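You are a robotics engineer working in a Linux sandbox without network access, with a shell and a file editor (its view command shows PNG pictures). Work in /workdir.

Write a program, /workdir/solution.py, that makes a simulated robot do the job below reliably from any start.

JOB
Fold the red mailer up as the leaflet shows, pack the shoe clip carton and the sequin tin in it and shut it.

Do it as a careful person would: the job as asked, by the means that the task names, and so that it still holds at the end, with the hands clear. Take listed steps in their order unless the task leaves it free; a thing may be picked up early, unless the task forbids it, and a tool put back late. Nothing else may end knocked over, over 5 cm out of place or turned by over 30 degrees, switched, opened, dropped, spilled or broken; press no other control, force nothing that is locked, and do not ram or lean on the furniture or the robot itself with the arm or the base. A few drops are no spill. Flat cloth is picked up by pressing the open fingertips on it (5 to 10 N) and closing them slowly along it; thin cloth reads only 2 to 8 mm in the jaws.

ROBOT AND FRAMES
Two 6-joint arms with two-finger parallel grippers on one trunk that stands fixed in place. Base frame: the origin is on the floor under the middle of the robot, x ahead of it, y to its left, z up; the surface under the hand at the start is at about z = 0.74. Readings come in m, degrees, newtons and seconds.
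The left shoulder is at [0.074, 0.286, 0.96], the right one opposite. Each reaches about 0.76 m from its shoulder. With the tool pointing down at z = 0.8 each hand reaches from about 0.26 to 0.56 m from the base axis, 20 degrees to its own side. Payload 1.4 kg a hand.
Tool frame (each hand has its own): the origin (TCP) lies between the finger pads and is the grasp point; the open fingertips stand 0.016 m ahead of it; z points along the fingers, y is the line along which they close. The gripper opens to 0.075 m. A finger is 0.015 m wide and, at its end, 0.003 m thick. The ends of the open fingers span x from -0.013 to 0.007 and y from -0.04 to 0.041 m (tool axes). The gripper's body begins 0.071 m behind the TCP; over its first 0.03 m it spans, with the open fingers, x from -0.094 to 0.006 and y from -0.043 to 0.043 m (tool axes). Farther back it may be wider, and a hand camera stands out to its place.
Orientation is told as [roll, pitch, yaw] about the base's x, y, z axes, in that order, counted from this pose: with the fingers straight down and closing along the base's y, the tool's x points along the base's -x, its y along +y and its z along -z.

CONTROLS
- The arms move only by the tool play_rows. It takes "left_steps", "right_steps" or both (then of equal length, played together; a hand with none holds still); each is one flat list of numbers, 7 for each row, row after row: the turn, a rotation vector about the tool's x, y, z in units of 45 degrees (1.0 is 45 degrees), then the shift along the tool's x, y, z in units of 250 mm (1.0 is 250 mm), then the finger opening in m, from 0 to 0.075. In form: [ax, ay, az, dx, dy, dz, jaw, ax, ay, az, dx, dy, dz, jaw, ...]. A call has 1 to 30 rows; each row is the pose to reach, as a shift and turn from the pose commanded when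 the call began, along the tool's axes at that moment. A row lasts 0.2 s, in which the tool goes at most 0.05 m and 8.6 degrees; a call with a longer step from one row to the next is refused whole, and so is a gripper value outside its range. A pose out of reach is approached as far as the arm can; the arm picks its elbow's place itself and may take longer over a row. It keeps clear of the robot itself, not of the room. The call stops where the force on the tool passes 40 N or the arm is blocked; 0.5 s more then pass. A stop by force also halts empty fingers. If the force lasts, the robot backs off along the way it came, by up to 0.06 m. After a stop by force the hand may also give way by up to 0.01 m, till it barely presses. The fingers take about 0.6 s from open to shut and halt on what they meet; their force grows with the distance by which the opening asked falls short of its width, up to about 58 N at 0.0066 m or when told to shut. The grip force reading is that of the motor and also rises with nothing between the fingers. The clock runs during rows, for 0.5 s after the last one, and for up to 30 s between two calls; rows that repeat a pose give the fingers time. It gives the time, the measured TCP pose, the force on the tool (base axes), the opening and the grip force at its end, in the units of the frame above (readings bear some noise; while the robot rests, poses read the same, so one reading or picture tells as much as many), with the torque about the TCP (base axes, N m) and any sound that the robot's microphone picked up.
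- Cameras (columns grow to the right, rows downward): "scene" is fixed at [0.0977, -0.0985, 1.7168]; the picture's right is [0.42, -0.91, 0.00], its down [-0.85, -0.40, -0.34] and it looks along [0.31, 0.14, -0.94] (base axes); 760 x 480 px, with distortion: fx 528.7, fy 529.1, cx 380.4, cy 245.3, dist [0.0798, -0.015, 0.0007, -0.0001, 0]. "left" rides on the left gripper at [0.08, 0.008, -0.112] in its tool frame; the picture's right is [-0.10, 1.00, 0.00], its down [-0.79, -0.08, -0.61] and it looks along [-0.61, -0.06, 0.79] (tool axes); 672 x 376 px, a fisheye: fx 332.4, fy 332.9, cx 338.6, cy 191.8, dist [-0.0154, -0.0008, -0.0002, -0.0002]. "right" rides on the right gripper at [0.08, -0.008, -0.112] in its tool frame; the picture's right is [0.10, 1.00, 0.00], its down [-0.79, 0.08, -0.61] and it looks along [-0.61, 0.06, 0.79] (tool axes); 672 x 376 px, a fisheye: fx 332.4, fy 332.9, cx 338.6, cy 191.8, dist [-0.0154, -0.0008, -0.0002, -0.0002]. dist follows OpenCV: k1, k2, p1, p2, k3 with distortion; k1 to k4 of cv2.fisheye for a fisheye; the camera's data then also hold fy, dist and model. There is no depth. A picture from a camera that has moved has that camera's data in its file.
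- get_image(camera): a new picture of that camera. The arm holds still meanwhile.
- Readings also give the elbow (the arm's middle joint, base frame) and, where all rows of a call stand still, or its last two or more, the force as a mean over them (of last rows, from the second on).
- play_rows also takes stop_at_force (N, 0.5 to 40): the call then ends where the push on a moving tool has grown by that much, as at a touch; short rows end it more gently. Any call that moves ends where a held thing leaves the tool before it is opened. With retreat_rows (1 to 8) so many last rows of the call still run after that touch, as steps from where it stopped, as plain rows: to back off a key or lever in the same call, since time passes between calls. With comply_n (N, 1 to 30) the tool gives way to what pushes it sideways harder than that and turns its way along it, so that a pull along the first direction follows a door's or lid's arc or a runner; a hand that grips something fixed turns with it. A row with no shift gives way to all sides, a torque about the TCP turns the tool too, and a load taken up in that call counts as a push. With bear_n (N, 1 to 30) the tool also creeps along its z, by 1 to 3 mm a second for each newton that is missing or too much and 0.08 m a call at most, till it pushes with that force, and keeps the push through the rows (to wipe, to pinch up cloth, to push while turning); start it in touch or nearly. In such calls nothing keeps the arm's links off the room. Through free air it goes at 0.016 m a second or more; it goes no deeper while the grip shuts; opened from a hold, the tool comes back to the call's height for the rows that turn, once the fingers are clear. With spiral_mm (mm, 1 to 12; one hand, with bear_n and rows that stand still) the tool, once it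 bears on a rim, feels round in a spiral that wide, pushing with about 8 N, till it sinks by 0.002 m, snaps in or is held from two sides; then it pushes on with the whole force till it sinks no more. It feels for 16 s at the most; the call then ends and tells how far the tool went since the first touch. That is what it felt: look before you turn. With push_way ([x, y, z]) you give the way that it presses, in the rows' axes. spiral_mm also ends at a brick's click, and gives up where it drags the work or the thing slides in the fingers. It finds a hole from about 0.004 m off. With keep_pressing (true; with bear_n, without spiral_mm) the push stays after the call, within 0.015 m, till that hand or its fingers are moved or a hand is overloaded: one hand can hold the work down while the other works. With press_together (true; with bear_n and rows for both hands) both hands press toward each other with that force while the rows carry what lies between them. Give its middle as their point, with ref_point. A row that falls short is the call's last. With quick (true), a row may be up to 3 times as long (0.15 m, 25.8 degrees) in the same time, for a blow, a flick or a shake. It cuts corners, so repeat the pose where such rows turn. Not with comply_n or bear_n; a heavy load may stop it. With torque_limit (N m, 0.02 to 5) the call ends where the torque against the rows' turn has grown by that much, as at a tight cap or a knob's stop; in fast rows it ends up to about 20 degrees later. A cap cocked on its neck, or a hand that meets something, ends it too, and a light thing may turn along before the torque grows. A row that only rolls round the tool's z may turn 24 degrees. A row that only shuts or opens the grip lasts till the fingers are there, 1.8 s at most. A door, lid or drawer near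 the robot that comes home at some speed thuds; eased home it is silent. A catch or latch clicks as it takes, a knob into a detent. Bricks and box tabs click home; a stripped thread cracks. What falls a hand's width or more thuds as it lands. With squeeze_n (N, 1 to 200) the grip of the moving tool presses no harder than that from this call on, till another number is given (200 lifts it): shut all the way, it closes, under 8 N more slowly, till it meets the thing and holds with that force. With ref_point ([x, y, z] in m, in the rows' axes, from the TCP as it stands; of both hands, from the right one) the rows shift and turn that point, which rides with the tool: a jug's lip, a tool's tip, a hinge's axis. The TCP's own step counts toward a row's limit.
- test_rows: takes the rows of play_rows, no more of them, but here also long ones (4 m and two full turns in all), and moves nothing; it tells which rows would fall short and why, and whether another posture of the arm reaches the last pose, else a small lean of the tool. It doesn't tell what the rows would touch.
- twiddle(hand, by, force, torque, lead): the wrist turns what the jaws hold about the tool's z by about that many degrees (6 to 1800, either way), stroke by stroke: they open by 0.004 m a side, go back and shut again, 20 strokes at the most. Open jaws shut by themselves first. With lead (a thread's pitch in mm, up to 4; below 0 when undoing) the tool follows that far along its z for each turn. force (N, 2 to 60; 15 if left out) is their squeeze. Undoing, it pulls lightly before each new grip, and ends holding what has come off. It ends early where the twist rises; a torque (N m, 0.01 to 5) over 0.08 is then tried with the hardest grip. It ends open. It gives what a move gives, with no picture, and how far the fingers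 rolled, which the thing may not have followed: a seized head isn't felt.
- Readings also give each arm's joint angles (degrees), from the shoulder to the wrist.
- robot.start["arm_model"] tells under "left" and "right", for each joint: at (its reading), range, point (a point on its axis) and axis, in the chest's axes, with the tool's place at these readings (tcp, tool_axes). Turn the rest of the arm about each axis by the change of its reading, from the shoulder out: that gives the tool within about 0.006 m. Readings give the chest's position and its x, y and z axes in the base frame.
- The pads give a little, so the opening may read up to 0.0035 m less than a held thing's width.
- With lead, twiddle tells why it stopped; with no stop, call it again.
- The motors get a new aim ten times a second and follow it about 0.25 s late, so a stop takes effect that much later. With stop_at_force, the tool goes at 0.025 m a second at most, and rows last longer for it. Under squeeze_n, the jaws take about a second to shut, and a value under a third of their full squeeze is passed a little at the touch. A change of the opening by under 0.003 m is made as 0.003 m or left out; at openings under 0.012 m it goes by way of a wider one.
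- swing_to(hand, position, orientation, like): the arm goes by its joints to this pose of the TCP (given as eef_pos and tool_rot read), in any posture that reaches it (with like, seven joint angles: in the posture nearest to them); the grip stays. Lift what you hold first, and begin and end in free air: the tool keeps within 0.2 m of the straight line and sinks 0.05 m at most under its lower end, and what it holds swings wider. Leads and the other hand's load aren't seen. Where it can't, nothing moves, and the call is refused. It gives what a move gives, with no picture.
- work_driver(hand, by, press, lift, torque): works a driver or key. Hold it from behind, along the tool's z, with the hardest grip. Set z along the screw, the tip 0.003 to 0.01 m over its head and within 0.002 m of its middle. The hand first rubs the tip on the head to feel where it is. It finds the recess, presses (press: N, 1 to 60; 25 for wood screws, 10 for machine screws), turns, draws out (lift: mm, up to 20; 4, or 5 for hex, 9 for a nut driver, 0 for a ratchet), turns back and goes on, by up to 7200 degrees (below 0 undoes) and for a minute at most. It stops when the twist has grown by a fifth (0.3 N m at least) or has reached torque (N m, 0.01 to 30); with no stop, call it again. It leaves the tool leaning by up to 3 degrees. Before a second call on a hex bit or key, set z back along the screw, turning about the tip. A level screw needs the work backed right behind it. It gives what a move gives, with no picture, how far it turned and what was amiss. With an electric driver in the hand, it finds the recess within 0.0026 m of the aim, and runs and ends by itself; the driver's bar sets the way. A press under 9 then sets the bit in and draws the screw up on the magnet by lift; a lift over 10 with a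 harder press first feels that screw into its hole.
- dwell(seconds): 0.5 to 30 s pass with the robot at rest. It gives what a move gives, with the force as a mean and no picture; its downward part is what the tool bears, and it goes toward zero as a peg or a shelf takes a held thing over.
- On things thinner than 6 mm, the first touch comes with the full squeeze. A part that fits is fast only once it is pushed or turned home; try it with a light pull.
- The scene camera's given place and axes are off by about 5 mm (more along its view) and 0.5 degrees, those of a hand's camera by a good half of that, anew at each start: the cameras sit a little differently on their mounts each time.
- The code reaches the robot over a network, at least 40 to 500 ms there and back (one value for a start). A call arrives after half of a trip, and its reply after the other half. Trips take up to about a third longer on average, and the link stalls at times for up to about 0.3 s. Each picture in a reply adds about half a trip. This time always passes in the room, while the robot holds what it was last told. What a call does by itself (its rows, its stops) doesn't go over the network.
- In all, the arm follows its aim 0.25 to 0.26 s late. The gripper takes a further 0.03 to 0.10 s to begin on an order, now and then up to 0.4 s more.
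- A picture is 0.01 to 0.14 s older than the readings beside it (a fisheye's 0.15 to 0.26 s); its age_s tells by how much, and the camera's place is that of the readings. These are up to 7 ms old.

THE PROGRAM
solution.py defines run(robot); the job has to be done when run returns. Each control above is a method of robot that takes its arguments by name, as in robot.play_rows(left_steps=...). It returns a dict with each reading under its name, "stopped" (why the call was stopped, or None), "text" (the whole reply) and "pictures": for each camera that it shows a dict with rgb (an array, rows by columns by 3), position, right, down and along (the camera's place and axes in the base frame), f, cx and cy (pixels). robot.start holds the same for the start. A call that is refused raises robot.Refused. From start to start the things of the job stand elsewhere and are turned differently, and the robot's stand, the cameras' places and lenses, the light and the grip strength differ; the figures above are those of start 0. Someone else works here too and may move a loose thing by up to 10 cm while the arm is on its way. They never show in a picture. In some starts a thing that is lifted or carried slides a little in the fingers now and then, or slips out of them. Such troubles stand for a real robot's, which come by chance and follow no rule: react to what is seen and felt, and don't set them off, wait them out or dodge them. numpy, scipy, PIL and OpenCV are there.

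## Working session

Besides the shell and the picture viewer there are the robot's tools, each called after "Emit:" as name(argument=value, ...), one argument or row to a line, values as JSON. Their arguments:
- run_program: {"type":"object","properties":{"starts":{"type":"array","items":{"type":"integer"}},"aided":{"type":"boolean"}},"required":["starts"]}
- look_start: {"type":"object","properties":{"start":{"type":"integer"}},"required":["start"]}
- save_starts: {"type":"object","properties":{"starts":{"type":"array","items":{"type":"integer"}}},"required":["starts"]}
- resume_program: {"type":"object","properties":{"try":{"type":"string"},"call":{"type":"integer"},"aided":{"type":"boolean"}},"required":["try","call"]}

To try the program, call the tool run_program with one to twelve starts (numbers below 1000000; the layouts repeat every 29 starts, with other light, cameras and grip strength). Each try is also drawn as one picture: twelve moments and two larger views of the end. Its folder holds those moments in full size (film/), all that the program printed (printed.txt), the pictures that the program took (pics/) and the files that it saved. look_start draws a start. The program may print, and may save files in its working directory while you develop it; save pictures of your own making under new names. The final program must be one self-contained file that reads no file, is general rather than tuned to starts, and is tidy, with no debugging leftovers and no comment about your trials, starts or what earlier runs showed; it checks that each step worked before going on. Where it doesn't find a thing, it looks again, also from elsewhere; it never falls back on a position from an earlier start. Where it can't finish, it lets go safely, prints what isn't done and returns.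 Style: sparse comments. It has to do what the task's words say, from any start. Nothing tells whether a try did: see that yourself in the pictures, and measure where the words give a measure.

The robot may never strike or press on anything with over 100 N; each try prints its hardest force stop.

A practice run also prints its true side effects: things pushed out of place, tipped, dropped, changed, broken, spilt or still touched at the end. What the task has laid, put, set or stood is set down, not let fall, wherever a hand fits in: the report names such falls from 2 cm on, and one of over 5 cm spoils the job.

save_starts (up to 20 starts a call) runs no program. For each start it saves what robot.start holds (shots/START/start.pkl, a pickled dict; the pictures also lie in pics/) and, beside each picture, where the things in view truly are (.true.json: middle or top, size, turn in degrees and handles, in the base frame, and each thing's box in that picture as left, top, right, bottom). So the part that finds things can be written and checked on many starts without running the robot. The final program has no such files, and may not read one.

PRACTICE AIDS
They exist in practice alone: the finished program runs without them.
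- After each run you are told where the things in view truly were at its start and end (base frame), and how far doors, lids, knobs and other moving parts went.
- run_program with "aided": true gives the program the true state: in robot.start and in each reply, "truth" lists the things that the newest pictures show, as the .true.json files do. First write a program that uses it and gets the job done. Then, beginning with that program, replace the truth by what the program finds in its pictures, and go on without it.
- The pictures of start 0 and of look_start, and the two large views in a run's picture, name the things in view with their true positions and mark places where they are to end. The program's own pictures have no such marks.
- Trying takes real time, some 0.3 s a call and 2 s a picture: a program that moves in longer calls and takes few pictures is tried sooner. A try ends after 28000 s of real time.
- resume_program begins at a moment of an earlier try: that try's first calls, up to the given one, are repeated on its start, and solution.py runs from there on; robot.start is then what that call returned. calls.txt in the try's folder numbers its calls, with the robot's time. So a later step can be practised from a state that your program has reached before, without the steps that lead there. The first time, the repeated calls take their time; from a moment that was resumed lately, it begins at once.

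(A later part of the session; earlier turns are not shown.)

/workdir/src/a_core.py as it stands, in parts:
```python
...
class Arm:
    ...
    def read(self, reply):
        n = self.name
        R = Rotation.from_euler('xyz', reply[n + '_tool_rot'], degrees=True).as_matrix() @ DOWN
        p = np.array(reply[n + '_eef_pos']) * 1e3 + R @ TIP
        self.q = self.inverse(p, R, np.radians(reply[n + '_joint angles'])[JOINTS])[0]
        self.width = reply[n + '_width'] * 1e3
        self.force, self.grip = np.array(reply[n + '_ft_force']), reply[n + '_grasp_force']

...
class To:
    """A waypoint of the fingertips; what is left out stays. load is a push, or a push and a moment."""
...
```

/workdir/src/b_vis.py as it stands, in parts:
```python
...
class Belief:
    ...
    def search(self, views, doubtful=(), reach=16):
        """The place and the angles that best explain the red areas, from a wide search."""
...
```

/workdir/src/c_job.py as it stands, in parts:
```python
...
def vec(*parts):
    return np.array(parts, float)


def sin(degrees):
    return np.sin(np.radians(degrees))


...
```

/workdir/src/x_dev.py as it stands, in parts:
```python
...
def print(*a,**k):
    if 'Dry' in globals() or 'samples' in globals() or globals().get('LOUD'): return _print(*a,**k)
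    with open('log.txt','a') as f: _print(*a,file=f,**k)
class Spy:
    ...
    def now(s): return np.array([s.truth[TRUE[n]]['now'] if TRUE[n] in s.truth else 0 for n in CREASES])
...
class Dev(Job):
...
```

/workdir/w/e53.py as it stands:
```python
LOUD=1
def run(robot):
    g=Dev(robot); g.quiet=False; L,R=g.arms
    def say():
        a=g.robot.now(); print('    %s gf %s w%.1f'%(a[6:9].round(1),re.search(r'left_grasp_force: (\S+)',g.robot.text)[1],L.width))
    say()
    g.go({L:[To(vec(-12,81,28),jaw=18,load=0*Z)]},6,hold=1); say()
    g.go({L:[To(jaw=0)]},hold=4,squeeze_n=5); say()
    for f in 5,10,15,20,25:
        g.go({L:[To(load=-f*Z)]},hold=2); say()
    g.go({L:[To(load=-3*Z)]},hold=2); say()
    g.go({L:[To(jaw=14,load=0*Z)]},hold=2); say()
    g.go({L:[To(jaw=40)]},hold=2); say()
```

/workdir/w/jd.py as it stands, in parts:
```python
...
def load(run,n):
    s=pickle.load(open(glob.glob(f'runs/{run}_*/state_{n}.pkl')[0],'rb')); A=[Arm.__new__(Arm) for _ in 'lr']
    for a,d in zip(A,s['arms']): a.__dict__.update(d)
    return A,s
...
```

Emit:
resume_program(
  try="runs/080_start21",
  call=404,
  aided=true,
)

```text
start 21: the program crashed; ended at 714 s after 0 calls; force stops 0; side effects: mailer right back ear is still touched; mailer left side is still touched; mailer left inner is still touched; picture: runs/081_start21/film.png
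truly, at the start (base frame, m): red mailer middle [0.487, 0.084, 0.741], turned -110.0 degrees; shoe clip carton middle [0.501, -0.304, 0.748], turned -144.0 degrees; red mailer inside top [0.491, 0.083, 0.743], turned -110.0 degrees; sequin tin middle [0.552, 0.377, 0.748], turned -61.0 degrees; red mailer right inner wall middle [0.423, -0.087, 0.741], turned to -0.0 degrees (shut 90.0, open 0.0); red mailer right front ear middle [0.375, 0.012, 0.741], turned to -0.0 degrees (shut 90.0, open 0.0); red mailer right wall top middle [0.435, -0.057, 0.741], turned to -0.0 degrees (shut 90.0, open 0.0); red mailer right outer wall middle [0.446, -0.026, 0.741], turned to -0.0 degrees (shut 90.0, open 0.0); red mailer right back ear middle [0.524, -0.044, 0.741], turned to 0.0 degrees (shut 90.0, open 0.0); red mailer front wall middle [0.412, 0.113, 0.741], turned to 0.0 degrees (shut 90.0, open 0.0); red mailer back wall middle [0.563, 0.056, 0.741], turned to -0.0 degrees (shut 90.0, open 0.0); red mailer right lid wing middle [0.603, -0.064, 0.741], turned to 0.0 degrees (shut 90.0, open 0.0); red mailer left front ear middle [0.451, 0.213, 0.741], turned to -0.0 degrees (shut 90.0, open 0.0); red mailer lid middle [0.638, 0.028, 0.741], turned to -0.0 degrees (shut 90.0, open 0.0); red mailer left outer wall middle [0.529, 0.195, 0.741], turned to -0.0 degrees (shut 90.0, open 0.0); red mailer left back ear middle [0.6, 0.157, 0.741], turned to 0.0 degrees (shut 90.0, open 0.0)
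truly, at the end (base frame, m): red mailer middle [0.44, 0.0, 0.741], turned -87.0 degrees; shoe clip carton middle [0.406, -0.382, 0.748], turned -140.0 degrees; red mailer inside top [0.444, 0.0, 0.743], turned -87.0 degrees; sequin tin middle [0.412, 0.391, 0.748], turned -61.0 degrees; red mailer left front ear middle [0.402, 0.083, 0.773], turned to 89.2 degrees (shut 90.0, open 0.0); red mailer right back ear middle [0.474, -0.083, 0.77], turned to 91.5 degrees (shut 90.0, open 0.0); red mailer left inner wall middle [0.436, 0.076, 0.774], turned to 87.6 degrees (shut 90.0, open 0.0); red mailer left outer wall middle [0.435, 0.089, 0.771], turned to 89.0 degrees (shut 90.0, open 0.0); red mailer left wall top middle [0.435, 0.086, 0.801], turned to 80.6 degrees (shut 90.0, open 0.0); red mailer right front ear middle [0.412, -0.088, 0.773], turned to 86.9 degrees (shut 90.0, open 0.0); red mailer right outer wall middle [0.447, -0.118, 0.742], turned to 0.5 degrees (shut 90.0, open 0.0); red mailer left back ear middle [0.465, 0.087, 0.77], turned to 89.4 degrees (shut 90.0, open 0.0); red mailer right lid wing middle [0.499, -0.095, 0.851], turned to 0.1 degrees (shut 90.0, open 0.0); red mailer right wall top middle [0.449, -0.151, 0.742], turned to 0.2 degrees (shut 90.0, open 0.0); red mailer front wall middle [0.384, -0.003, 0.77], turned to 81.4 degrees (shut 90.0, open 0.0); red mailer back wall middle [0.492, 0.003, 0.771], turned to 89.1 degrees (shut 90.0, open 0.0)
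truly, parts that move: red mailer right inner wall turns from 90 (shut) to 0 (open) degrees: -0 at the start, -0.1 to -0 on the way, -0.1 at the end; red mailer right front ear turns from 90 (shut) to 0 (open) degrees: -0 at the start, -22.6 to 156.1 on the way, 86.9 at the end; red mailer right wall top turns from 90 (shut) to 0 (open) degrees: -0 at the start, -0 to 0.3 on the way, 0.2 at the end; red mailer right outer wall turns from 90 (shut) to 0 (open) degrees: -0 at the start, -0 to 1.3 on the way, 0.5 at the end; red mailer right back ear turns from 90 (shut) to 0 (open) degrees: 0 at the start, -1.1 to 142.7 on the way, 91.5 at the end; red mailer front wall turns from 90 (shut) to 0 (open) degrees: 0 at the start, 0 to 144.6 on the way, 81.4 at the end; red mailer back wall turns from 90 (shut) to 0 (open) degrees: -0 at the start, -0.1 to 140.9 on the way, 89.1 at the end; red mailer right lid wing turns from 90 (shut) to 0 (open) degrees: 0 at the start, 0 to 0.1 on the way, 0.1 at the end
Traceback (most recent call last):
  File "solution.py", line 1840, in run
    say()
    ~~~^^
  File "solution.py", line 1839, in say
    a=g.robot.now(); print('    %s gf %s w%.1f'%(a[6:9].round(1),re.search(r'left_grasp_force: (\S+)',g.robot.text)[1],L.width))
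                                                                 ~~~~~~~~~~~~~~~~~~~~~~~~~~~~~~~~~~~~~~~~~~~~~~~~~~^^^
TypeError: 'NoneType' object is not subscriptable
```

```bash
cd /workdir && python - <<'E'
s=open('w/e53.py').read()
s=s.replace("""re.search(r'left_grasp_force: (\\S+)',g.robot.text)[1]""","""re.findall(r'left_grasp_force: (\\S+)',g.robot.text)""")
open('w/e53.py','w').write(s)
E
./mk w/e53.py 080_start21 404
```

```text
(no output)
```

Emit:
resume_program(
  try="runs/080_start21",
  call=404,
  aided=true,
)

```text
start 21: the program crashed; ended at 722 s after 6 calls; force stops 0; side effects: mailer right back ear is still touched; mailer left side is still touched; mailer left inner is still touched; picture: runs/082_start21/film.png
truly, at the start (base frame, m): red mailer middle [0.487, 0.084, 0.741], turned -110.0 degrees; shoe clip carton middle [0.501, -0.304, 0.748], turned -144.0 degrees; red mailer inside top [0.491, 0.083, 0.743], turned -110.0 degrees; sequin tin middle [0.552, 0.377, 0.748], turned -61.0 degrees; red mailer right inner wall middle [0.423, -0.087, 0.741], turned to -0.0 degrees (shut 90.0, open 0.0); red mailer right front ear middle [0.375, 0.012, 0.741], turned to -0.0 degrees (shut 90.0, open 0.0); red mailer right wall top middle [0.435, -0.057, 0.741], turned to -0.0 degrees (shut 90.0, open 0.0); red mailer right outer wall middle [0.446, -0.026, 0.741], turned to -0.0 degrees (shut 90.0, open 0.0); red mailer right back ear middle [0.524, -0.044, 0.741], turned to 0.0 degrees (shut 90.0, open 0.0); red mailer front wall middle [0.412, 0.113, 0.741], turned to 0.0 degrees (shut 90.0, open 0.0); red mailer back wall middle [0.563, 0.056, 0.741], turned to -0.0 degrees (shut 90.0, open 0.0); red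 mailer right lid wing middle [0.603, -0.064, 0.741], turned to 0.0 degrees (shut 90.0, open 0.0); red mailer left front ear middle [0.451, 0.213, 0.741], turned to -0.0 degrees (shut 90.0, open 0.0); red mailer lid middle [0.638, 0.028, 0.741], turned to -0.0 degrees (shut 90.0, open 0.0); red mailer left outer wall middle [0.529, 0.195, 0.741], turned to -0.0 degrees (shut 90.0, open 0.0); red mailer left back ear middle [0.6, 0.157, 0.741], turned to 0.0 degrees (shut 90.0, open 0.0)
truly, at the end (base frame, m): red mailer middle [0.441, 0.003, 0.742], turned -88.0 degrees; shoe clip carton middle [0.406, -0.382, 0.748], turned -140.0 degrees; red mailer inside top [0.445, 0.004, 0.743], turned -88.0 degrees; sequin tin middle [0.412, 0.391, 0.748], turned -61.0 degrees; red mailer left front ear middle [0.405, 0.087, 0.773], turned to 89.5 degrees (shut 90.0, open 0.0); red mailer right back ear middle [0.473, -0.081, 0.77], turned to 89.6 degrees (shut 90.0, open 0.0); red mailer left outer wall middle [0.438, 0.092, 0.771], turned to 89.9 degrees (shut 90.0, open 0.0); red mailer left inner wall middle [0.439, 0.085, 0.774], turned to 109.3 degrees (shut 90.0, open 0.0); red mailer right front ear middle [0.41, -0.084, 0.773], turned to 86.8 degrees (shut 90.0, open 0.0); red mailer left wall top middle [0.438, 0.088, 0.802], turned to 70.5 degrees (shut 90.0, open 0.0); red mailer right outer wall middle [0.445, -0.115, 0.742], turned to 0.6 degrees (shut 90.0, open 0.0); red mailer right wall top middle [0.446, -0.147, 0.742], turned to 0.2 degrees (shut 90.0, open 0.0); red mailer right lid wing middle [0.498, -0.093, 0.851], turned to 0.1 degrees (shut 90.0, open 0.0); red mailer front wall middle [0.385, 0.002, 0.77], turned to 81.5 degrees (shut 90.0, open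 0.0); red mailer back wall middle [0.493, 0.005, 0.771], turned to 88.9 degrees (shut 90.0, open 0.0); red mailer right inner wall middle [0.447, -0.179, 0.743], turned to -0.1 degrees (shut 90.0, open 0.0)
truly, parts that move: red mailer right inner wall turns from 90 (shut) to 0 (open) degrees: -0 at the start, -0.1 to -0 on the way, -0.1 at the end; red mailer right front ear turns from 90 (shut) to 0 (open) degrees: -0 at the start, -0 to 86.9 on the way, 86.8 at the end; red mailer right wall top turns from 90 (shut) to 0 (open) degrees: -0 at the start, -0 to 0.2 on the way, 0.2 at the end; red mailer right outer wall turns from 90 (shut) to 0 (open) degrees: -0 at the start, -0 to 0.6 on the way, 0.6 at the end; red mailer right back ear turns from 90 (shut) to 0 (open) degrees: 0 at the start, 0 to 91.5 on the way, 89.6 at the end; red mailer front wall turns from 90 (shut) to 0 (open) degrees: 0 at the start, 0 to 81.5 on the way, 81.5 at the end; red mailer back wall turns from 90 (shut) to 0 (open) degrees: -0 at the start, -0 to 89.2 on the way, 88.9 at the end; red mailer right lid wing turns from 90 (shut) to 0 (open) degrees: 0 at the start, 0 to 0.1 on the way, 0.1 at the end
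    [89.  80.6 87.6] gf [] w17.5
#405 run l[-12 81 28]e[-6 -1 -3] | fr82 ba89 lfe89 lbe89 lo89 lt80 li89 rfe87 rbe90 box[442 2 2 0] stops so far: 2
    [89.  79.9 88.6] gf ['1.6'] w17.5
#406 run l[-12 81 28]e[-5 0 -2] w14.3 | lt73 li99 stops so far: 2
    [89.9 73.3 98.7] gf ['5.6'] w14.3
#407 run l[-12 81 28]e[-5 -1 -3] w14.3 |  stops so far: 2
    [89.9 73.3 98.7] gf ['5.5'] w14.3
#408 run l[-12 81 28]e[-5 -1 -3] w14.3 |  stops so far: 2
    [89.8 73.3 98.7] gf ['6.2'] w14.3
#409 run l[-12 81 28]e[-6 -2 -6] w14.7 |  stops so far: 2
    [89.7 73.3 99. ] gf ['7.5'] w14.7
#410 run l[-23 82 9]e[-3 4 -5] w9.8 | lt70 li109 stops so far: 2 stopped in row 3 (left hand): the held thing left the tool; the commanded pose is now the measured one
#410 DEMAND run: a move was cut short 1.0, 0.0], [-0.0001, 0.0, 1.0]]
stops so far: 2
stopped in row 3 (left hand): the held thing left the tool; the commanded pose is now the measured one
Traceback (most recent call last):
  File "solution.py", line 1844, in run
    g.go({L:[To(load=-f*Z)]},hold=2); say()
    ~~~~^^^^^^^^^^^^^^^^^^^^^^^^^^^^
  File "solution.py", line 901, in go
    self.demand(self.move(paths, step, hold, **options), 'a move was cut short')
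    ~~~~~~~~~~~^^^^^^^^^^^^^^^^^^^^^^^^^^^^^^^^^^^^^^^^^^^^^^^^^^^^^^^^^^^^^^^^^
  File "solution.py", line 1826, in demand
    super().demand(c,t)
    ~~~~~~~~~~~~~~^^^^^
  File "solution.py", line 897, in demand
    raise Failed(trouble)
<run_path>.Failed: a move was cut short
```

```bash
cd /workdir && cat w/data.py | head -40; python - <<'E'
import pickle,glob,re,numpy as np
exec(open('src/a_core.py').read())
import __main__
for run in '064_start9','065_start9','074_start9':
    last=None
    for f in sorted(glob.glob('runs/%s/state_*.pkl'%run),key=lambda f:int(re.findall(r'_(\d+)\.pkl',f)[0])):
        try: s=pickle.load(open(f,'rb'))
        except Exception as e: print(f,e); break
        t=s['truth']; a=[t.get('red mailer %s %s'%(sd,n),{}).get('now') for sd in('left','right') for n in('outer wall','wall top','inner wall')]
        if a!=last and (a[2]>95 and a[2]<115 and (last is None or abs(a[1]-last[1])>.25) or a[5]>95 and (last is None or abs(a[4]-last[4])>.25)): print(run,s['n'],a)
        last=a
E
```

```text
import glob,json,pickle,time,sys
for f in('src/a_core.py','src/b_vis.py','src/c_job.py','src/d_fold.py','src/e_pack.py','src/x_dev.py'): exec(open(f).read())
def samples(first=26,last=999):
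    for r in sorted(glob.glob('runs/*/shots.pkl')):
        d=r[:-10]; no=int(d[5:8])
        if not first<=no<=last: continue
        S=pickle.load(open(r,'rb')); pics=sorted(glob.glob(d+'/pics/*.png'),key=lambda f:int(f.split('/')[-1].split('_')[0]))[-len(S):]
        st=pickle.load(open('shots/%d/start.pkl'%(int(d.split('start')[1])%29),'rb')); 
        for s,f in zip(S,pics):
            if s['name'] in f: yield d[5:8],st,s,f
def setup(st,s,f):
    arms=[Arm(st,n) for n in('left','right')]; b=Belief(arms); b.x[:]=s['x']; b.P=s['P'].copy()
    for a,t in zip(arms,s['arms']): a.q,a.lead,a.width=t[:3]; a.load=t[3] if len(t)>3 else a.load
    p=json.load(open(f[:-3]+'json')); p['rgb']=cv2.imread(f)[...,::-1]
    m=s['truth']['red mailer']; place=np.array([m['centre'][0]*1e3,m['centre'][1]*1e3,wrap(m['yaw']+90)])
    return b,View(p,{'left':arms[0],'right':arms[1]}.get(s['name'])),place,s['now']
064_start9 287 [89.7, 75.1, 103.9, 0.6, -0.2, 0.2]
064_start9 291 [89.6, 77.5, 101.6, 0.6, -0.2, 0.2]
064_start9 292 [89.5, 80.0, 99.1, 0.6, -0.2, 0.2]
064_start9 293 [89.6, 80.5, 98.8, 0.6, -0.2, 0.2]
065_start9 294 [89.6, 80.5, 98.7, 0.6, -0.2, 0.1]
065_start9 330 [89.7, 80.8, 99.6, 35.9, 1.4, 19.4]
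065_start9 343 [90.0, 80.9, 99.5, 89.9, 73.1, 107.2]
065_start9 345 [90.0, 80.9, 99.5, 89.6, 77.7, 101.5]
065_start9 346 [90.0, 80.9, 99.5, 89.6, 78.9, 100.3]
065_start9 350 [90.0, 80.9, 99.5, 89.6, 80.2, 99.0]
065_start9 354 [89.6, 80.4, 98.8, 89.6, 80.4, 98.8]
074_start9 493 [89.6, 80.3, 98.9, 89.6, 81.4, 97.9]
```

```bash
cd /workdir && cat > w/e53.py <<'E'
LOUD=1
def run(robot):
    g=Dev(robot); g.quiet=False; L,R=g.arms
    def say():
        a=g.robot.now(); print('    %s off %.2f gf %s w%.1f'%(a[6:9].round(1),6.8*sin(a[7])+60*sin(180-a[7]-a[8]),re.findall(r'left_grasp_force: (\S+)',g.robot.text),L.width))
    def go(path,*a,**k):
        try: g.go({L:path},*a,**k)
        except Failed: pass
        say()
    say()
    go([To(vec(-12,81,20),jaw=18,load=0*Z)],6,hold=1)
    go([To(jaw=0)],hold=4,squeeze_n=25)
    go([To(jaw=0)],hold=2,squeeze_n=4)
    for f in 5,9,12,15,18:
        go([To(load=-f*Z)],hold=2)
    go([To(load=-2*Z)],hold=2)
    go([To(jaw=14,load=0*Z)],hold=2)
    go([To(jaw=40)],hold=2)
E
./mk w/e53.py 080_start21 404
```

```text
(no output)
```

Emit:
resume_program(
  try="runs/080_start21",
  call=404,
  aided=true,
)

```text
start 21: the program ran to its end; ended at 728 s after 11 calls; force stops 0; side effects: mailer right back ear is still touched; mailer left inner is still touched; picture: runs/083_start21/film.png
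truly, at the start (base frame, m): red mailer middle [0.487, 0.084, 0.741], turned -110.0 degrees; shoe clip carton middle [0.501, -0.304, 0.748], turned -144.0 degrees; red mailer inside top [0.491, 0.083, 0.743], turned -110.0 degrees; sequin tin middle [0.552, 0.377, 0.748], turned -61.0 degrees; red mailer right inner wall middle [0.423, -0.087, 0.741], turned to -0.0 degrees (shut 90.0, open 0.0); red mailer right front ear middle [0.375, 0.012, 0.741], turned to -0.0 degrees (shut 90.0, open 0.0); red mailer right wall top middle [0.435, -0.057, 0.741], turned to -0.0 degrees (shut 90.0, open 0.0); red mailer right outer wall middle [0.446, -0.026, 0.741], turned to -0.0 degrees (shut 90.0, open 0.0); red mailer right back ear middle [0.524, -0.044, 0.741], turned to 0.0 degrees (shut 90.0, open 0.0); red mailer front wall middle [0.412, 0.113, 0.741], turned to 0.0 degrees (shut 90.0, open 0.0); red mailer back wall middle [0.563, 0.056, 0.741], turned to -0.0 degrees (shut 90.0, open 0.0); red mailer right lid wing middle [0.603, -0.064, 0.741], turned to 0.0 degrees (shut 90.0, open 0.0); red mailer left front ear middle [0.451, 0.213, 0.741], turned to -0.0 degrees (shut 90.0, open 0.0); red mailer lid middle [0.638, 0.028, 0.741], turned to -0.0 degrees (shut 90.0, open 0.0); red mailer left outer wall middle [0.529, 0.195, 0.741], turned to -0.0 degrees (shut 90.0, open 0.0); red mailer left back ear middle [0.6, 0.157, 0.741], turned to 0.0 degrees (shut 90.0, open 0.0)
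truly, at the end (base frame, m): red mailer middle [0.444, 0.001, 0.741], turned -90.0 degrees; shoe clip carton middle [0.406, -0.382, 0.748], turned -140.0 degrees; red mailer inside top [0.448, 0.001, 0.743], turned -90.0 degrees; sequin tin middle [0.412, 0.391, 0.748], turned -61.0 degrees; red mailer left front ear middle [0.41, 0.086, 0.773], turned to 89.0 degrees (shut 90.0, open 0.0); red mailer right back ear middle [0.474, -0.084, 0.77], turned to 88.8 degrees (shut 90.0, open 0.0); red mailer left inner wall middle [0.444, 0.072, 0.779], turned to 92.1 degrees (shut 90.0, open 0.0); red mailer left outer wall middle [0.444, 0.09, 0.771], turned to 88.1 degrees (shut 90.0, open 0.0); red mailer left wall top middle [0.444, 0.088, 0.802], turned to 61.5 degrees (shut 90.0, open 0.0); red mailer right front ear middle [0.411, -0.085, 0.773], turned to 86.9 degrees (shut 90.0, open 0.0); red mailer right outer wall middle [0.445, -0.117, 0.742], turned to 0.5 degrees (shut 90.0, open 0.0); red mailer right wall top middle [0.445, -0.15, 0.742], turned to 0.2 degrees (shut 90.0, open 0.0); red mailer right lid wing middle [0.498, -0.097, 0.851], turned to 0.1 degrees (shut 90.0, open 0.0); red mailer front wall middle [0.388, 0.001, 0.77], turned to 81.5 degrees (shut 90.0, open 0.0); red mailer back wall middle [0.496, 0.002, 0.771], turned to 89.4 degrees (shut 90.0, open 0.0); red mailer left lid wing middle [0.497, 0.1, 0.851], turned to 0.2 degrees (shut 90.0, open 0.0)
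truly, parts that move: red mailer right inner wall turns from 90 (shut) to 0 (open) degrees: -0 at the start, -0.1 to -0 on the way, -0.1 at the end; red mailer right front ear turns from 90 (shut) to 0 (open) degrees: -0 at the start, -0 to 86.9 on the way, 86.9 at the end; red mailer right wall top turns from 90 (shut) to 0 (open) degrees: -0 at the start, -0 to 0.2 on the way, 0.2 at the end; red mailer right outer wall turns from 90 (shut) to 0 (open) degrees: -0 at the start, -0 to 0.5 on the way, 0.5 at the end; red mailer right back ear turns from 90 (shut) to 0 (open) degrees: 0 at the start, 0 to 91.5 on the way, 88.8 at the end; red mailer front wall turns from 90 (shut) to 0 (open) degrees: 0 at the start, 0 to 81.5 on the way, 81.5 at the end; red mailer back wall turns from 90 (shut) to 0 (open) degrees: -0 at the start, -0 to 89.4 on the way, 89.4 at the end; red mailer right lid wing turns from 90 (shut) to 0 (open) degrees: 0 at the start, 0 to 0.1 on the way, 0.1 at the end
    [89.  80.6 87.6] off 18.98 gf [] w17.5
#405 run l[-12 81 20]e[-4 -2 4] | fr82 ba89 lfe89 lbe89 lo89 lt80 li88 rfe87 rbe90 box[443 1 1 0] stops so far: 2
    [89.  80.2 88.3] off 18.66 gf ['2.4'] w17.5
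#406 run l[-12 81 20]e[-3 1 4] w8.8 | lt70 li110 stops so far: 2
    [ 90.   69.6 110.5] off 6.27 gf ['36.2'] w8.8
#407 run l[-12 81 20]e[-3 1 4] w8.8 |  stops so far: 2
    [ 90.   69.6 110.5] off 6.27 gf ['35.5'] w8.8
#408 run l[-12 81 20]e[-3 1 4] w8.8 |  stops so far: 2
    [ 90.   69.6 110.4] off 6.37 gf ['35.6'] w8.8
#409 run l[-12 81 20]e[-3 0 4] w8.8 |  stops so far: 2
    [ 90.   69.6 110.4] off 6.37 gf ['36.1'] w8.8
#410 run l[-12 81 20]e[-3 0 4] w8.8 |  stops so far: 2
    [ 90.   69.7 110.4] off 6.27 gf ['36.2'] w8.8
#411 run l[-12 81 20]e[-3 0 4] w8.8 |  stops so far: 2
    [ 90.   69.7 110.4] off 6.27 gf ['35.8'] w8.8
#412 run l[-12 81 20]e[-4 0 4] w8.8 |  stops so far: 2
    [ 90.   69.9 110.2] off 6.28 gf ['35.4'] w8.8
#413 run l[-12 81 20]e[-3 1 4] w8.8 |  stops so far: 2
    [ 90.   70.  110.1] off 6.29 gf ['36.3'] w8.8
#414 run l[-12 81 20]e[-1 0 4] | li105 stops so far: 2
    [ 89.5  68.5 105.1] off 13.01 gf ['1.0'] w14.0
#415 run l[-12 81 20]e[3 -4 3] | lt62 li92 stops so far: 2
    [88.1 61.5 92.1] off 32.65 gf ['0.1'] w39.9
```

```bash
cd /workdir && cat > w/e53.py <<'E'
LOUD=1
def run(robot):
    g=Dev(robot); g.quiet=False; L,R=g.arms
    def say():
        a=g.robot.now(); print('    %s off %.2f gf %s w%.1f'%(a[6:9].round(1),6.8*sin(a[7])+60*sin(180-a[7]-a[8]),re.findall(r'left_grasp_force: (\S+)',g.robot.text),L.width))
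    def go(path,*a,**k):
        try: g.go({L:path},*a,**k)
        except Failed: pass
        say()
    go([To(vec(-12,81,22),jaw=18,load=0*Z)],6,hold=1)
    go([To(jaw=0)],hold=4,squeeze_n=25)
    w=L.width
    go([To(jaw=w-.3)],hold=3,squeeze_n=200)
    for f,z in (4,20),(8,18),(12,16),(16,14):
        go([To(vec(-12,81,z),load=-f*Z)],hold=2)
    go([To(load=-2*Z)],hold=2)
    go([To(jaw=14,load=0*Z)],hold=2)
    go([To(jaw=40)],hold=2)
E
./mk w/e53.py 080_start21 404
```

```text
(no output)
```

Emit:
resume_program(
  try="runs/080_start21",
  call=404,
  aided=true,
)

```text
start 21: the program ran to its end; ended at 727 s after 10 calls; force stops 0; side effects: mailer right back ear is still touched; mailer left inner is still touched; picture: runs/084_start21/film.png
truly, at the start (base frame, m): red mailer middle [0.487, 0.084, 0.741], turned -110.0 degrees; shoe clip carton middle [0.501, -0.304, 0.748], turned -144.0 degrees; red mailer inside top [0.491, 0.083, 0.743], turned -110.0 degrees; sequin tin middle [0.552, 0.377, 0.748], turned -61.0 degrees; red mailer right inner wall middle [0.423, -0.087, 0.741], turned to -0.0 degrees (shut 90.0, open 0.0); red mailer right front ear middle [0.375, 0.012, 0.741], turned to -0.0 degrees (shut 90.0, open 0.0); red mailer right wall top middle [0.435, -0.057, 0.741], turned to -0.0 degrees (shut 90.0, open 0.0); red mailer right outer wall middle [0.446, -0.026, 0.741], turned to -0.0 degrees (shut 90.0, open 0.0); red mailer right back ear middle [0.524, -0.044, 0.741], turned to 0.0 degrees (shut 90.0, open 0.0); red mailer front wall middle [0.412, 0.113, 0.741], turned to 0.0 degrees (shut 90.0, open 0.0); red mailer back wall middle [0.563, 0.056, 0.741], turned to -0.0 degrees (shut 90.0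, open 0.0); red mailer right lid wing middle [0.603, -0.064, 0.741], turned to 0.0 degrees (shut 90.0, open 0.0); red mailer left front ear middle [0.451, 0.213, 0.741], turned to -0.0 degrees (shut 90.0, open 0.0); red mailer lid middle [0.638, 0.028, 0.741], turned to -0.0 degrees (shut 90.0, open 0.0); red mailer left outer wall middle [0.529, 0.195, 0.741], turned to -0.0 degrees (shut 90.0, open 0.0); red mailer left back ear middle [0.6, 0.157, 0.741], turned to 0.0 degrees (shut 90.0, open 0.0)
truly, at the end (base frame, m): red mailer middle [0.444, 0.002, 0.741], turned -90.0 degrees; shoe clip carton middle [0.406, -0.382, 0.748], turned -140.0 degrees; red mailer inside top [0.448, 0.002, 0.743], turned -90.0 degrees; sequin tin middle [0.412, 0.391, 0.748], turned -61.0 degrees; red mailer left front ear middle [0.41, 0.087, 0.773], turned to 89.1 degrees (shut 90.0, open 0.0); red mailer right back ear middle [0.474, -0.084, 0.77], turned to 88.8 degrees (shut 90.0, open 0.0); red mailer left inner wall middle [0.444, 0.073, 0.778], turned to 93.7 degrees (shut 90.0, open 0.0); red mailer left outer wall middle [0.443, 0.091, 0.771], turned to 88.3 degrees (shut 90.0, open 0.0); red mailer left wall top middle [0.443, 0.088, 0.802], turned to 62.3 degrees (shut 90.0, open 0.0); red mailer right front ear middle [0.411, -0.085, 0.773], turned to 86.9 degrees (shut 90.0, open 0.0); red mailer right outer wall middle [0.445, -0.116, 0.742], turned to 0.5 degrees (shut 90.0, open 0.0); red mailer right wall top middle [0.445, -0.149, 0.742], turned to 0.2 degrees (shut 90.0, open 0.0); red mailer right lid wing middle [0.498, -0.097, 0.851], turned to 0.1 degrees (shut 90.0, open 0.0); red mailer front wall middle [0.388, 0.001, 0.77], turned to 81.5 degrees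 (shut 90.0, open 0.0); red mailer back wall middle [0.496, 0.002, 0.771], turned to 89.3 degrees (shut 90.0, open 0.0); red mailer right inner wall middle [0.445, -0.181, 0.742], turned to -0.1 degrees (shut 90.0, open 0.0)
truly, parts that move: red mailer right inner wall turns from 90 (shut) to 0 (open) degrees: -0 at the start, -0.1 to -0 on the way, -0.1 at the end; red mailer right front ear turns from 90 (shut) to 0 (open) degrees: -0 at the start, -0 to 86.9 on the way, 86.9 at the end; red mailer right wall top turns from 90 (shut) to 0 (open) degrees: -0 at the start, -0 to 0.2 on the way, 0.2 at the end; red mailer right outer wall turns from 90 (shut) to 0 (open) degrees: -0 at the start, -0 to 0.6 on the way, 0.5 at the end; red mailer right back ear turns from 90 (shut) to 0 (open) degrees: 0 at the start, 0 to 91.5 on the way, 88.8 at the end; red mailer front wall turns from 90 (shut) to 0 (open) degrees: 0 at the start, 0 to 81.5 on the way, 81.5 at the end; red mailer back wall turns from 90 (shut) to 0 (open) degrees: -0 at the start, -0 to 89.5 on the way, 89.3 at the end; red mailer right lid wing turns from 90 (shut) to 0 (open) degrees: 0 at the start, 0 to 0.1 on the way, 0.1 at the end
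#405 run l[-12 81 22]e[-7 -3 2] | fr82 ba89 lfe89 lbe89 lo89 lt80 li88 rfe87 rbe91 box[441 0 2 0] stops so far: 2
    [89.  80.4 88. ] off 18.77 gf ['2.9'] w17.5
#406 run l[-12 81 22]e[-6 1 2] w8.4 | lt69 li111 stops so far: 2
    [ 90.   69.3 110.8] off 6.26 gf ['38.3'] w8.4
#407 run l[-12 81 22]e[-5 1 2] |  stops so far: 2
    [ 90.   69.3 110.7] off 6.36 gf ['38.3'] w8.4
#408 run l[-12 81 20]e[-6 0 4] |  stops so far: 2
    [ 90.   69.3 110.7] off 6.36 gf ['38.7'] w8.4
#409 run l[-12 81 18]e[-6 0 6] |  stops so far: 2
    [ 90.1  69.5 110.6] off 6.26 gf ['38.9'] w8.8
#410 run l[-12 81 16]e[-6 -1 8] |  stops so far: 2
    [ 90.3  69.5 110.6] off 6.26 gf ['38.3'] w8.8
#411 run l[-12 81 14]e[-6 -1 10] |  stops so far: 2
    [ 90.3  69.8 110.3] off 6.28 gf ['38.4'] w8.8
#412 run l[-12 81 14]e[-5 2 9] |  stops so far: 2
    [ 90.3  69.8 110.3] off 6.28 gf ['38.0'] w8.8
#413 run l[-12 81 14]e[-2 0 10] | li105 rbe89 box[444 1 1 0] stops so far: 2
    [ 90.   68.3 105.1] off 13.21 gf ['2.1'] w13.6
#414 run l[-12 81 14]e[3 -4 2] | lt62 li94 stops so far: 2
    [88.3 62.3 93.7] off 30.42 gf ['0.2'] w39.9
```

```bash
cd /workdir && python - <<'E'
s=open('w/e53.py').read()
s=s.replace("""    go([To(jaw=0)],hold=4,squeeze_n=25)
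    w=L.width
    go([To(jaw=w-.3)],hold=3,squeeze_n=200)
""","""    go([To(jaw=0)],hold=4,squeeze_n=200)
    w=L.width
    go([To(jaw=9)],hold=3)
""")
open('w/e53.py','w').write(s)
E
./mk w/e53.py 080_start21 404
```

```text
(no output)
```

Emit:
resume_program(
  try="runs/080_start21",
  call=404,
  aided=true,
)

```text
start 21: the program ran to its end; ended at 727 s after 10 calls; force stops 0; side effects: mailer right back ear is still touched; picture: runs/085_start21/film.png
truly, at the start (base frame, m): red mailer middle [0.487, 0.084, 0.741], turned -110.0 degrees; shoe clip carton middle [0.501, -0.304, 0.748], turned -144.0 degrees; red mailer inside top [0.491, 0.083, 0.743], turned -110.0 degrees; sequin tin middle [0.552, 0.377, 0.748], turned -61.0 degrees; red mailer right inner wall middle [0.423, -0.087, 0.741], turned to -0.0 degrees (shut 90.0, open 0.0); red mailer right front ear middle [0.375, 0.012, 0.741], turned to -0.0 degrees (shut 90.0, open 0.0); red mailer right wall top middle [0.435, -0.057, 0.741], turned to -0.0 degrees (shut 90.0, open 0.0); red mailer right outer wall middle [0.446, -0.026, 0.741], turned to -0.0 degrees (shut 90.0, open 0.0); red mailer right back ear middle [0.524, -0.044, 0.741], turned to 0.0 degrees (shut 90.0, open 0.0); red mailer front wall middle [0.412, 0.113, 0.741], turned to 0.0 degrees (shut 90.0, open 0.0); red mailer back wall middle [0.563, 0.056, 0.741], turned to -0.0 degrees (shut 90.0, open 0.0); red mailer right lid wing middle [0.603, -0.064, 0.741], turned to 0.0 degrees (shut 90.0, open 0.0); red mailer left front ear middle [0.451, 0.213, 0.741], turned to -0.0 degrees (shut 90.0, open 0.0); red mailer lid middle [0.638, 0.028, 0.741], turned to -0.0 degrees (shut 90.0,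 open 0.0); red mailer left outer wall middle [0.529, 0.195, 0.741], turned to -0.0 degrees (shut 90.0, open 0.0); red mailer left back ear middle [0.6, 0.157, 0.741], turned to 0.0 degrees (shut 90.0, open 0.0)
truly, at the end (base frame, m): red mailer middle [0.443, 0.0, 0.741], turned -89.0 degrees; shoe clip carton middle [0.406, -0.382, 0.748], turned -140.0 degrees; red mailer inside top [0.447, 0.0, 0.743], turned -89.0 degrees; sequin tin middle [0.412, 0.391, 0.748], turned -61.0 degrees; red mailer left front ear middle [0.408, 0.085, 0.773], turned to 89.4 degrees (shut 90.0, open 0.0); red mailer right back ear middle [0.474, -0.084, 0.77], turned to 89.5 degrees (shut 90.0, open 0.0); red mailer left outer wall middle [0.441, 0.089, 0.771], turned to 89.8 degrees (shut 90.0, open 0.0); red mailer left inner wall middle [0.442, 0.082, 0.774], turned to 106.1 degrees (shut 90.0, open 0.0); red mailer left wall top middle [0.442, 0.086, 0.802], turned to 72.9 degrees (shut 90.0, open 0.0); red mailer right front ear middle [0.411, -0.086, 0.773], turned to 86.8 degrees (shut 90.0, open 0.0); red mailer right outer wall middle [0.445, -0.118, 0.742], turned to 0.5 degrees (shut 90.0, open 0.0); red mailer right wall top middle [0.446, -0.15, 0.742], turned to 0.2 degrees (shut 90.0, open 0.0); red mailer right lid wing middle [0.498, -0.097, 0.851], turned to 0.1 degrees (shut 90.0, open 0.0); red mailer front wall middle [0.387, -0.001, 0.77], turned to 81.8 degrees (shut 90.0, open 0.0); red mailer back wall middle [0.495, 0.001, 0.771], turned to 89.4 degrees (shut 90.0, open 0.0); red mailer right inner wall middle [0.446, -0.182, 0.742], turned to -0.1 degrees (shut 90.0, open 0.0)
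truly, parts that move: red mailer right inner wall turns from 90 (shut) to 0 (open) degrees: -0 at the start, -0.1 to -0 on the way, -0.1 at the end; red mailer right front ear turns from 90 (shut) to 0 (open) degrees: -0 at the start, -0 to 86.9 on the way, 86.8 at the end; red mailer right wall top turns from 90 (shut) to 0 (open) degrees: -0 at the start, -0 to 0.2 on the way, 0.2 at the end; red mailer right outer wall turns from 90 (shut) to 0 (open) degrees: -0 at the start, -0 to 0.6 on the way, 0.5 at the end; red mailer right back ear turns from 90 (shut) to 0 (open) degrees: 0 at the start, 0 to 91.5 on the way, 89.5 at the end; red mailer front wall turns from 90 (shut) to 0 (open) degrees: 0 at the start, 0 to 81.8 on the way, 81.8 at the end; red mailer back wall turns from 90 (shut) to 0 (open) degrees: -0 at the start, -0 to 89.4 on the way, 89.4 at the end; red mailer right lid wing turns from 90 (shut) to 0 (open) degrees: 0 at the start, 0 to 0.1 on the way, 0.1 at the end
#405 run l[-12 81 22]e[-7 -2 2] | fr82 ba89 lfe89 lbe89 lo89 lt80 li88 rfe87 rbe91 box[441 1 2 0] stops so far: 2
    [89.  80.4 88. ] off 18.77 gf ['3.2'] w17.5
#406 run l[-12 81 22]e[-5 0 2] w8.4 | lt68 li112 box[443 0 2 0] stops so far: 2
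    [ 90.   68.4 111.6] off 6.32 gf ['59.8'] w8.4
#407 run l[-12 81 22]e[-1 0 0] |  stops so far: 2
    [ 90.   69.3 110.7] off 6.36 gf ['3.1'] w9.5
#408 run l[-12 81 20]e[-1 0 2] | lt71 li109 stops so far: 2
    [ 89.9  70.6 109.4] off 6.41 gf ['3.6'] w9.5
#409 run l[-12 81 18]e[-2 0 -4] | lt73 li107 stops so far: 2
    [ 89.9  72.7 107.4] off 6.39 gf ['4.0'] w9.5
#410 run l[-12 81 16]e[-4 0 -10] |  stops so far: 2
    [ 89.8  74.  106.2] off 6.33 gf ['3.0'] w9.5
#411 run l[-12 81 14]e[-5 0 -9] |  stops so far: 2
    [ 89.8  74.  106.2] off 6.33 gf ['3.3'] w9.5
#412 run l[-12 81 14]e[-3 2 -8] |  stops so far: 2
    [ 89.8  73.7 106.5] off 6.32 gf ['2.7'] w9.5
#413 run l[-12 81 14]e[3 -1 1] |  stops so far: 2
    [ 89.8  72.9 106.1] off 7.55 gf ['0.0'] w14.3
#414 run l[-12 81 14]e[-1 2 -2] |  stops so far: 2
    [ 89.8  72.9 106.1] off 7.55 gf ['0.1'] w40.3
```

```bash
cd /workdir && sed -i 's/go(\[To(jaw=9)\],hold=3)/go([To(jaw=8)],hold=3)/; s/for f,z in .*/for f,z in (6,20),(12,18),(18,16),(24,14):/' w/e53.py && ./mk w/e53.py 080_start21 404
```

```text
(no output)
```

Emit:
resume_program(
  try="runs/080_start21",
  call=404,
  aided=true,
)

```text
start 21: the program ran to its end; ended at 727 s after 10 calls; force stops 0; side effects: mailer right back ear is still touched; mailer left inner is still touched; picture: runs/086_start21/film.png
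truly, at the start (base frame, m): red mailer middle [0.487, 0.084, 0.741], turned -110.0 degrees; shoe clip carton middle [0.501, -0.304, 0.748], turned -144.0 degrees; red mailer inside top [0.491, 0.083, 0.743], turned -110.0 degrees; sequin tin middle [0.552, 0.377, 0.748], turned -61.0 degrees; red mailer right inner wall middle [0.423, -0.087, 0.741], turned to -0.0 degrees (shut 90.0, open 0.0); red mailer right front ear middle [0.375, 0.012, 0.741], turned to -0.0 degrees (shut 90.0, open 0.0); red mailer right wall top middle [0.435, -0.057, 0.741], turned to -0.0 degrees (shut 90.0, open 0.0); red mailer right outer wall middle [0.446, -0.026, 0.741], turned to -0.0 degrees (shut 90.0, open 0.0); red mailer right back ear middle [0.524, -0.044, 0.741], turned to 0.0 degrees (shut 90.0, open 0.0); red mailer front wall middle [0.412, 0.113, 0.741], turned to 0.0 degrees (shut 90.0, open 0.0); red mailer back wall middle [0.563, 0.056, 0.741], turned to -0.0 degrees (shut 90.0, open 0.0); red mailer right lid wing middle [0.603, -0.064, 0.741], turned to 0.0 degrees (shut 90.0, open 0.0); red mailer left front ear middle [0.451, 0.213, 0.741], turned to -0.0 degrees (shut 90.0, open 0.0); red mailer lid middle [0.638, 0.028, 0.741], turned to -0.0 degrees (shut 90.0, open 0.0); red mailer left outer wall middle [0.529, 0.195, 0.741], turned to -0.0 degrees (shut 90.0, open 0.0); red mailer left back ear middle [0.6, 0.157, 0.741], turned to 0.0 degrees (shut 90.0, open 0.0)
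truly, at the end (base frame, m): red mailer middle [0.446, 0.002, 0.741], turned -91.0 degrees; shoe clip carton middle [0.406, -0.382, 0.748], turned -140.0 degrees; red mailer inside top [0.45, 0.002, 0.743], turned -91.0 degrees; sequin tin middle [0.412, 0.391, 0.748], turned -61.0 degrees; red mailer left front ear middle [0.415, 0.088, 0.773], turned to 89.1 degrees (shut 90.0, open 0.0); red mailer right back ear middle [0.474, -0.085, 0.77], turned to 87.5 degrees (shut 90.0, open 0.0); red mailer left outer wall middle [0.448, 0.091, 0.771], turned to 88.4 degrees (shut 90.0, open 0.0); red mailer left inner wall middle [0.448, 0.074, 0.778], turned to 94.6 degrees (shut 90.0, open 0.0); red mailer left wall top middle [0.448, 0.089, 0.802], turned to 62.5 degrees (shut 90.0, open 0.0); red mailer right front ear middle [0.411, -0.084, 0.773], turned to 86.8 degrees (shut 90.0, open 0.0); red mailer right outer wall middle [0.444, -0.116, 0.742], turned to 0.5 degrees (shut 90.0, open 0.0); red mailer right wall top middle [0.444, -0.149, 0.742], turned to 0.2 degrees (shut 90.0, open 0.0); red mailer right lid wing middle [0.498, -0.098, 0.851], turned to 0.1 degrees (shut 90.0, open 0.0); red mailer front wall middle [0.391, 0.003, 0.77], turned to 81.5 degrees (shut 90.0, open 0.0); red mailer back wall middle [0.498, 0.001, 0.771], turned to 89.4 degrees (shut 90.0, open 0.0); red mailer right inner wall middle [0.443, -0.181, 0.742], turned to -0.1 degrees (shut 90.0, open 0.0)
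truly, parts that move: red mailer right inner wall turns from 90 (shut) to 0 (open) degrees: -0 at the start, -0.1 to -0 on the way, -0.1 at the end; red mailer right front ear turns from 90 (shut) to 0 (open) degrees: -0 at the start, -0 to 86.9 on the way, 86.8 at the end; red mailer right wall top turns from 90 (shut) to 0 (open) degrees: -0 at the start, -0 to 0.2 on the way, 0.2 at the end; red mailer right outer wall turns from 90 (shut) to 0 (open) degrees: -0 at the start, -0 to 0.6 on the way, 0.5 at the end; red mailer right back ear turns from 90 (shut) to 0 (open) degrees: 0 at the start, 0 to 91.5 on the way, 87.5 at the end; red mailer front wall turns from 90 (shut) to 0 (open) degrees: 0 at the start, 0 to 81.5 on the way, 81.5 at the end; red mailer back wall turns from 90 (shut) to 0 (open) degrees: -0 at the start, -0 to 89.4 on the way, 89.4 at the end; red mailer right lid wing turns from 90 (shut) to 0 (open) degrees: 0 at the start, 0 to 0.1 on the way, 0.1 at the end
#405 run l[-12 81 22]e[-7 -2 2] | fr82 ba89 lfe89 lbe89 lo89 lt80 li88 rfe87 rbe91 box[441 1 2 0] stops so far: 2
    [89.  80.4 88. ] off 18.77 gf ['3.2'] w17.5
#406 run l[-12 81 22]e[-5 0 2] w8.4 | lt68 li112 box[443 0 2 0] stops so far: 2
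    [ 90.   68.4 111.6] off 6.32 gf ['59.8'] w8.4
#407 run l[-12 81 22]e[-5 0 2] |  stops so far: 2
    [ 90.   68.4 111.6] off 6.32 gf ['59.8'] w8.4
#408 run l[-12 81 20]e[-5 0 4] |  stops so far: 2
    [ 90.   68.5 111.6] off 6.22 gf ['60.2'] w8.4
#409 run l[-12 81 18]e[-5 -1 6] |  stops so far: 2
    [ 90.   68.6 111.4] off 6.33 gf ['59.5'] w8.4
#410 run l[-12 81 16]e[-5 -1 6] |  stops so far: 2
    [ 90.1  68.7 111.3] off 6.34 gf ['59.6'] w8.4
#411 run l[-12 81 14]e[-9 0 4] |  stops so far: 2
    [ 90.1  68.8 111.3] off 6.24 gf ['59.7'] w8.4
#412 run l[-12 81 14]e[-4 1 10] |  stops so far: 2
    [ 90.1  68.7 111.3] off 6.34 gf ['60.1'] w8.4
#413 run l[-12 81 14]e[4 1 11] | li108 rbe88 box[446 2 -1 0] stops so far: 2
    [ 90.3  68.2 107.5] off 10.81 gf ['1.4'] w12.6
#414 run l[-12 81 14]e[4 -3 1] | lt62 li95 stops so far: 2
    [88.4 62.5 94.6] off 29.38 gf ['0.2'] w39.5
```

```bash
cd /workdir && python - <<'E'
s=open('w/e53.py').read()
s=s.replace("""    go([To(jaw=0)],hold=4,squeeze_n=200)
    w=L.width
    go([To(jaw=8)],hold=3)
""","""    go([To(jaw=0)],hold=4,squeeze_n=200)
    go([To(jaw=11)],hold=3)
    go([To(jaw=0)],hold=4,squeeze_n=7)
""")
open('w/e53.py','w').write(s)
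E
./mk w/e53.py 080_start21 404
```

```text
(no output)
```

Emit:
resume_program(
  try="runs/080_start21",
  call=404,
  aided=true,
)

```text
start 21: the program ran to its end; ended at 729 s after 11 calls; force stops 0; side effects: mailer right back ear is still touched; picture: runs/087_start21/film.png
truly, at the start (base frame, m): red mailer middle [0.487, 0.084, 0.741], turned -110.0 degrees; shoe clip carton middle [0.501, -0.304, 0.748], turned -144.0 degrees; red mailer inside top [0.491, 0.083, 0.743], turned -110.0 degrees; sequin tin middle [0.552, 0.377, 0.748], turned -61.0 degrees; red mailer right inner wall middle [0.423, -0.087, 0.741], turned to -0.0 degrees (shut 90.0, open 0.0); red mailer right front ear middle [0.375, 0.012, 0.741], turned to -0.0 degrees (shut 90.0, open 0.0); red mailer right wall top middle [0.435, -0.057, 0.741], turned to -0.0 degrees (shut 90.0, open 0.0); red mailer right outer wall middle [0.446, -0.026, 0.741], turned to -0.0 degrees (shut 90.0, open 0.0); red mailer right back ear middle [0.524, -0.044, 0.741], turned to 0.0 degrees (shut 90.0, open 0.0); red mailer front wall middle [0.412, 0.113, 0.741], turned to 0.0 degrees (shut 90.0, open 0.0); red mailer back wall middle [0.563, 0.056, 0.741], turned to -0.0 degrees (shut 90.0, open 0.0); red mailer right lid wing middle [0.603, -0.064, 0.741], turned to 0.0 degrees (shut 90.0, open 0.0); red mailer left front ear middle [0.451, 0.213, 0.741], turned to -0.0 degrees (shut 90.0, open 0.0); red mailer lid middle [0.638, 0.028, 0.741], turned to -0.0 degrees (shut 90.0, open 0.0); red mailer left outer wall middle [0.529, 0.195, 0.741], turned to -0.0 degrees (shut 90.0, open 0.0); red mailer left back ear middle [0.6, 0.157, 0.741], turned to 0.0 degrees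 (shut 90.0, open 0.0)
truly, at the end (base frame, m): red mailer middle [0.444, 0.0, 0.741], turned -89.0 degrees; shoe clip carton middle [0.406, -0.382, 0.748], turned -140.0 degrees; red mailer inside top [0.448, 0.0, 0.743], turned -89.0 degrees; sequin tin middle [0.412, 0.391, 0.748], turned -61.0 degrees; red mailer left front ear middle [0.409, 0.085, 0.773], turned to 89.5 degrees (shut 90.0, open 0.0); red mailer right back ear middle [0.474, -0.085, 0.77], turned to 89.0 degrees (shut 90.0, open 0.0); red mailer left inner wall middle [0.443, 0.082, 0.774], turned to 108.0 degrees (shut 90.0, open 0.0); red mailer left outer wall middle [0.443, 0.089, 0.771], turned to 89.9 degrees (shut 90.0, open 0.0); red mailer left wall top middle [0.443, 0.085, 0.802], turned to 70.9 degrees (shut 90.0, open 0.0); red mailer right front ear middle [0.411, -0.086, 0.773], turned to 86.8 degrees (shut 90.0, open 0.0); red mailer right outer wall middle [0.445, -0.118, 0.742], turned to 0.5 degrees (shut 90.0, open 0.0); red mailer right wall top middle [0.445, -0.15, 0.742], turned to 0.2 degrees (shut 90.0, open 0.0); red mailer right lid wing middle [0.499, -0.098, 0.851], turned to 0.1 degrees (shut 90.0, open 0.0); red mailer front wall middle [0.388, 0.0, 0.77], turned to 81.5 degrees (shut 90.0, open 0.0); red mailer back wall middle [0.496, 0.001, 0.771], turned to 88.5 degrees (shut 90.0, open 0.0); red mailer right inner wall middle [0.445, -0.182, 0.742], turned to -0.1 degrees (shut 90.0, open 0.0)
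truly, parts that move: red mailer right inner wall turns from 90 (shut) to 0 (open) degrees: -0 at the start, -0.1 to -0 on the way, -0.1 at the end; red mailer right front ear turns from 90 (shut) to 0 (open) degrees: -0 at the start, -0 to 86.9 on the way, 86.8 at the end; red mailer right wall top turns from 90 (shut) to 0 (open) degrees: -0 at the start, -0 to 0.2 on the way, 0.2 at the end; red mailer right outer wall turns from 90 (shut) to 0 (open) degrees: -0 at the start, -0 to 0.5 on the way, 0.5 at the end; red mailer right back ear turns from 90 (shut) to 0 (open) degrees: 0 at the start, 0 to 91.5 on the way, 89 at the end; red mailer front wall turns from 90 (shut) to 0 (open) degrees: 0 at the start, 0 to 81.5 on the way, 81.5 at the end; red mailer back wall turns from 90 (shut) to 0 (open) degrees: -0 at the start, -0 to 89.3 on the way, 88.5 at the end; red mailer right lid wing turns from 90 (shut) to 0 (open) degrees: 0 at the start, 0 to 0.1 on the way, 0.1 at the end
#405 run l[-12 81 22]e[-7 -3 2] | fr82 ba89 lfe89 lbe89 lo89 lt80 li88 rfe87 rbe91 box[441 0 2 0] stops so far: 2
    [89.  80.4 88. ] off 18.77 gf ['2.9'] w17.5
#406 run l[-12 81 22]e[-5 0 2] w8.4 | lt68 li112 box[443 0 2 0] stops so far: 2
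    [ 90.1  67.8 112.2] off 6.30 gf ['59.8'] w8.4
#407 run l[-12 81 22]e[-1 1 1] | lt69 li109 stops so far: 2
    [ 89.9  69.4 109.3] off 7.73 gf ['1.4'] w10.5
#408 run l[-12 81 22]e[-1 1 1] w8.8 | li111 stops so far: 2
    [ 90.  69. 111.] off 6.35 gf ['23.3'] w8.8
#409 run l[-12 81 20]e[-1 0 3] w8.8 | rbe89 stops so far: 2
    [ 90.  69. 111.] off 6.35 gf ['23.8'] w8.8
#410 run l[-12 81 18]e[-1 0 4] w8.8 |  stops so far: 2
    [ 90.  69. 111.] off 6.35 gf ['23.3'] w8.8
#411 run l[-12 81 16]e[-2 -1 6] w8.8 |  stops so far: 2
    [ 90.   69.4 110.7] off 6.26 gf ['23.6'] w8.8
#412 run l[-12 81 14]e[-6 2 3] w8.8 | lt71 li109 stops so far: 2
    [ 90.1  71.2 108.9] off 6.33 gf ['23.7'] w8.8
#413 run l[-12 81 14]e[-1 0 8] w8.8 |  stops so far: 2
    [ 90.2  71.7 108.4] off 6.35 gf ['23.8'] w8.8
#414 run l[-12 81 14]e[0 -1 8] |  stops so far: 2
    [ 90.  71. 108.] off 7.48 gf ['0.3'] w14.0
#415 run l[-12 81 14]e[-1 0 0] |  stops so far: 2
    [ 89.9  70.9 108. ] off 7.58 gf ['0.1'] w39.9
```

```bash
cd /workdir && python - <<'E'
s=open('w/e53.py').read()
s=s.replace("""    go([To(jaw=0)],hold=4,squeeze_n=200)
    go([To(jaw=11)],hold=3)
    go([To(jaw=0)],hold=4,squeeze_n=7)
""","""    go([To(jaw=8.6)],hold=3,squeeze_n=200)
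""")
open('w/e53.py','w').write(s)
E
./mk w/e53.py 080_start21 404
```

```text
(no output)
```

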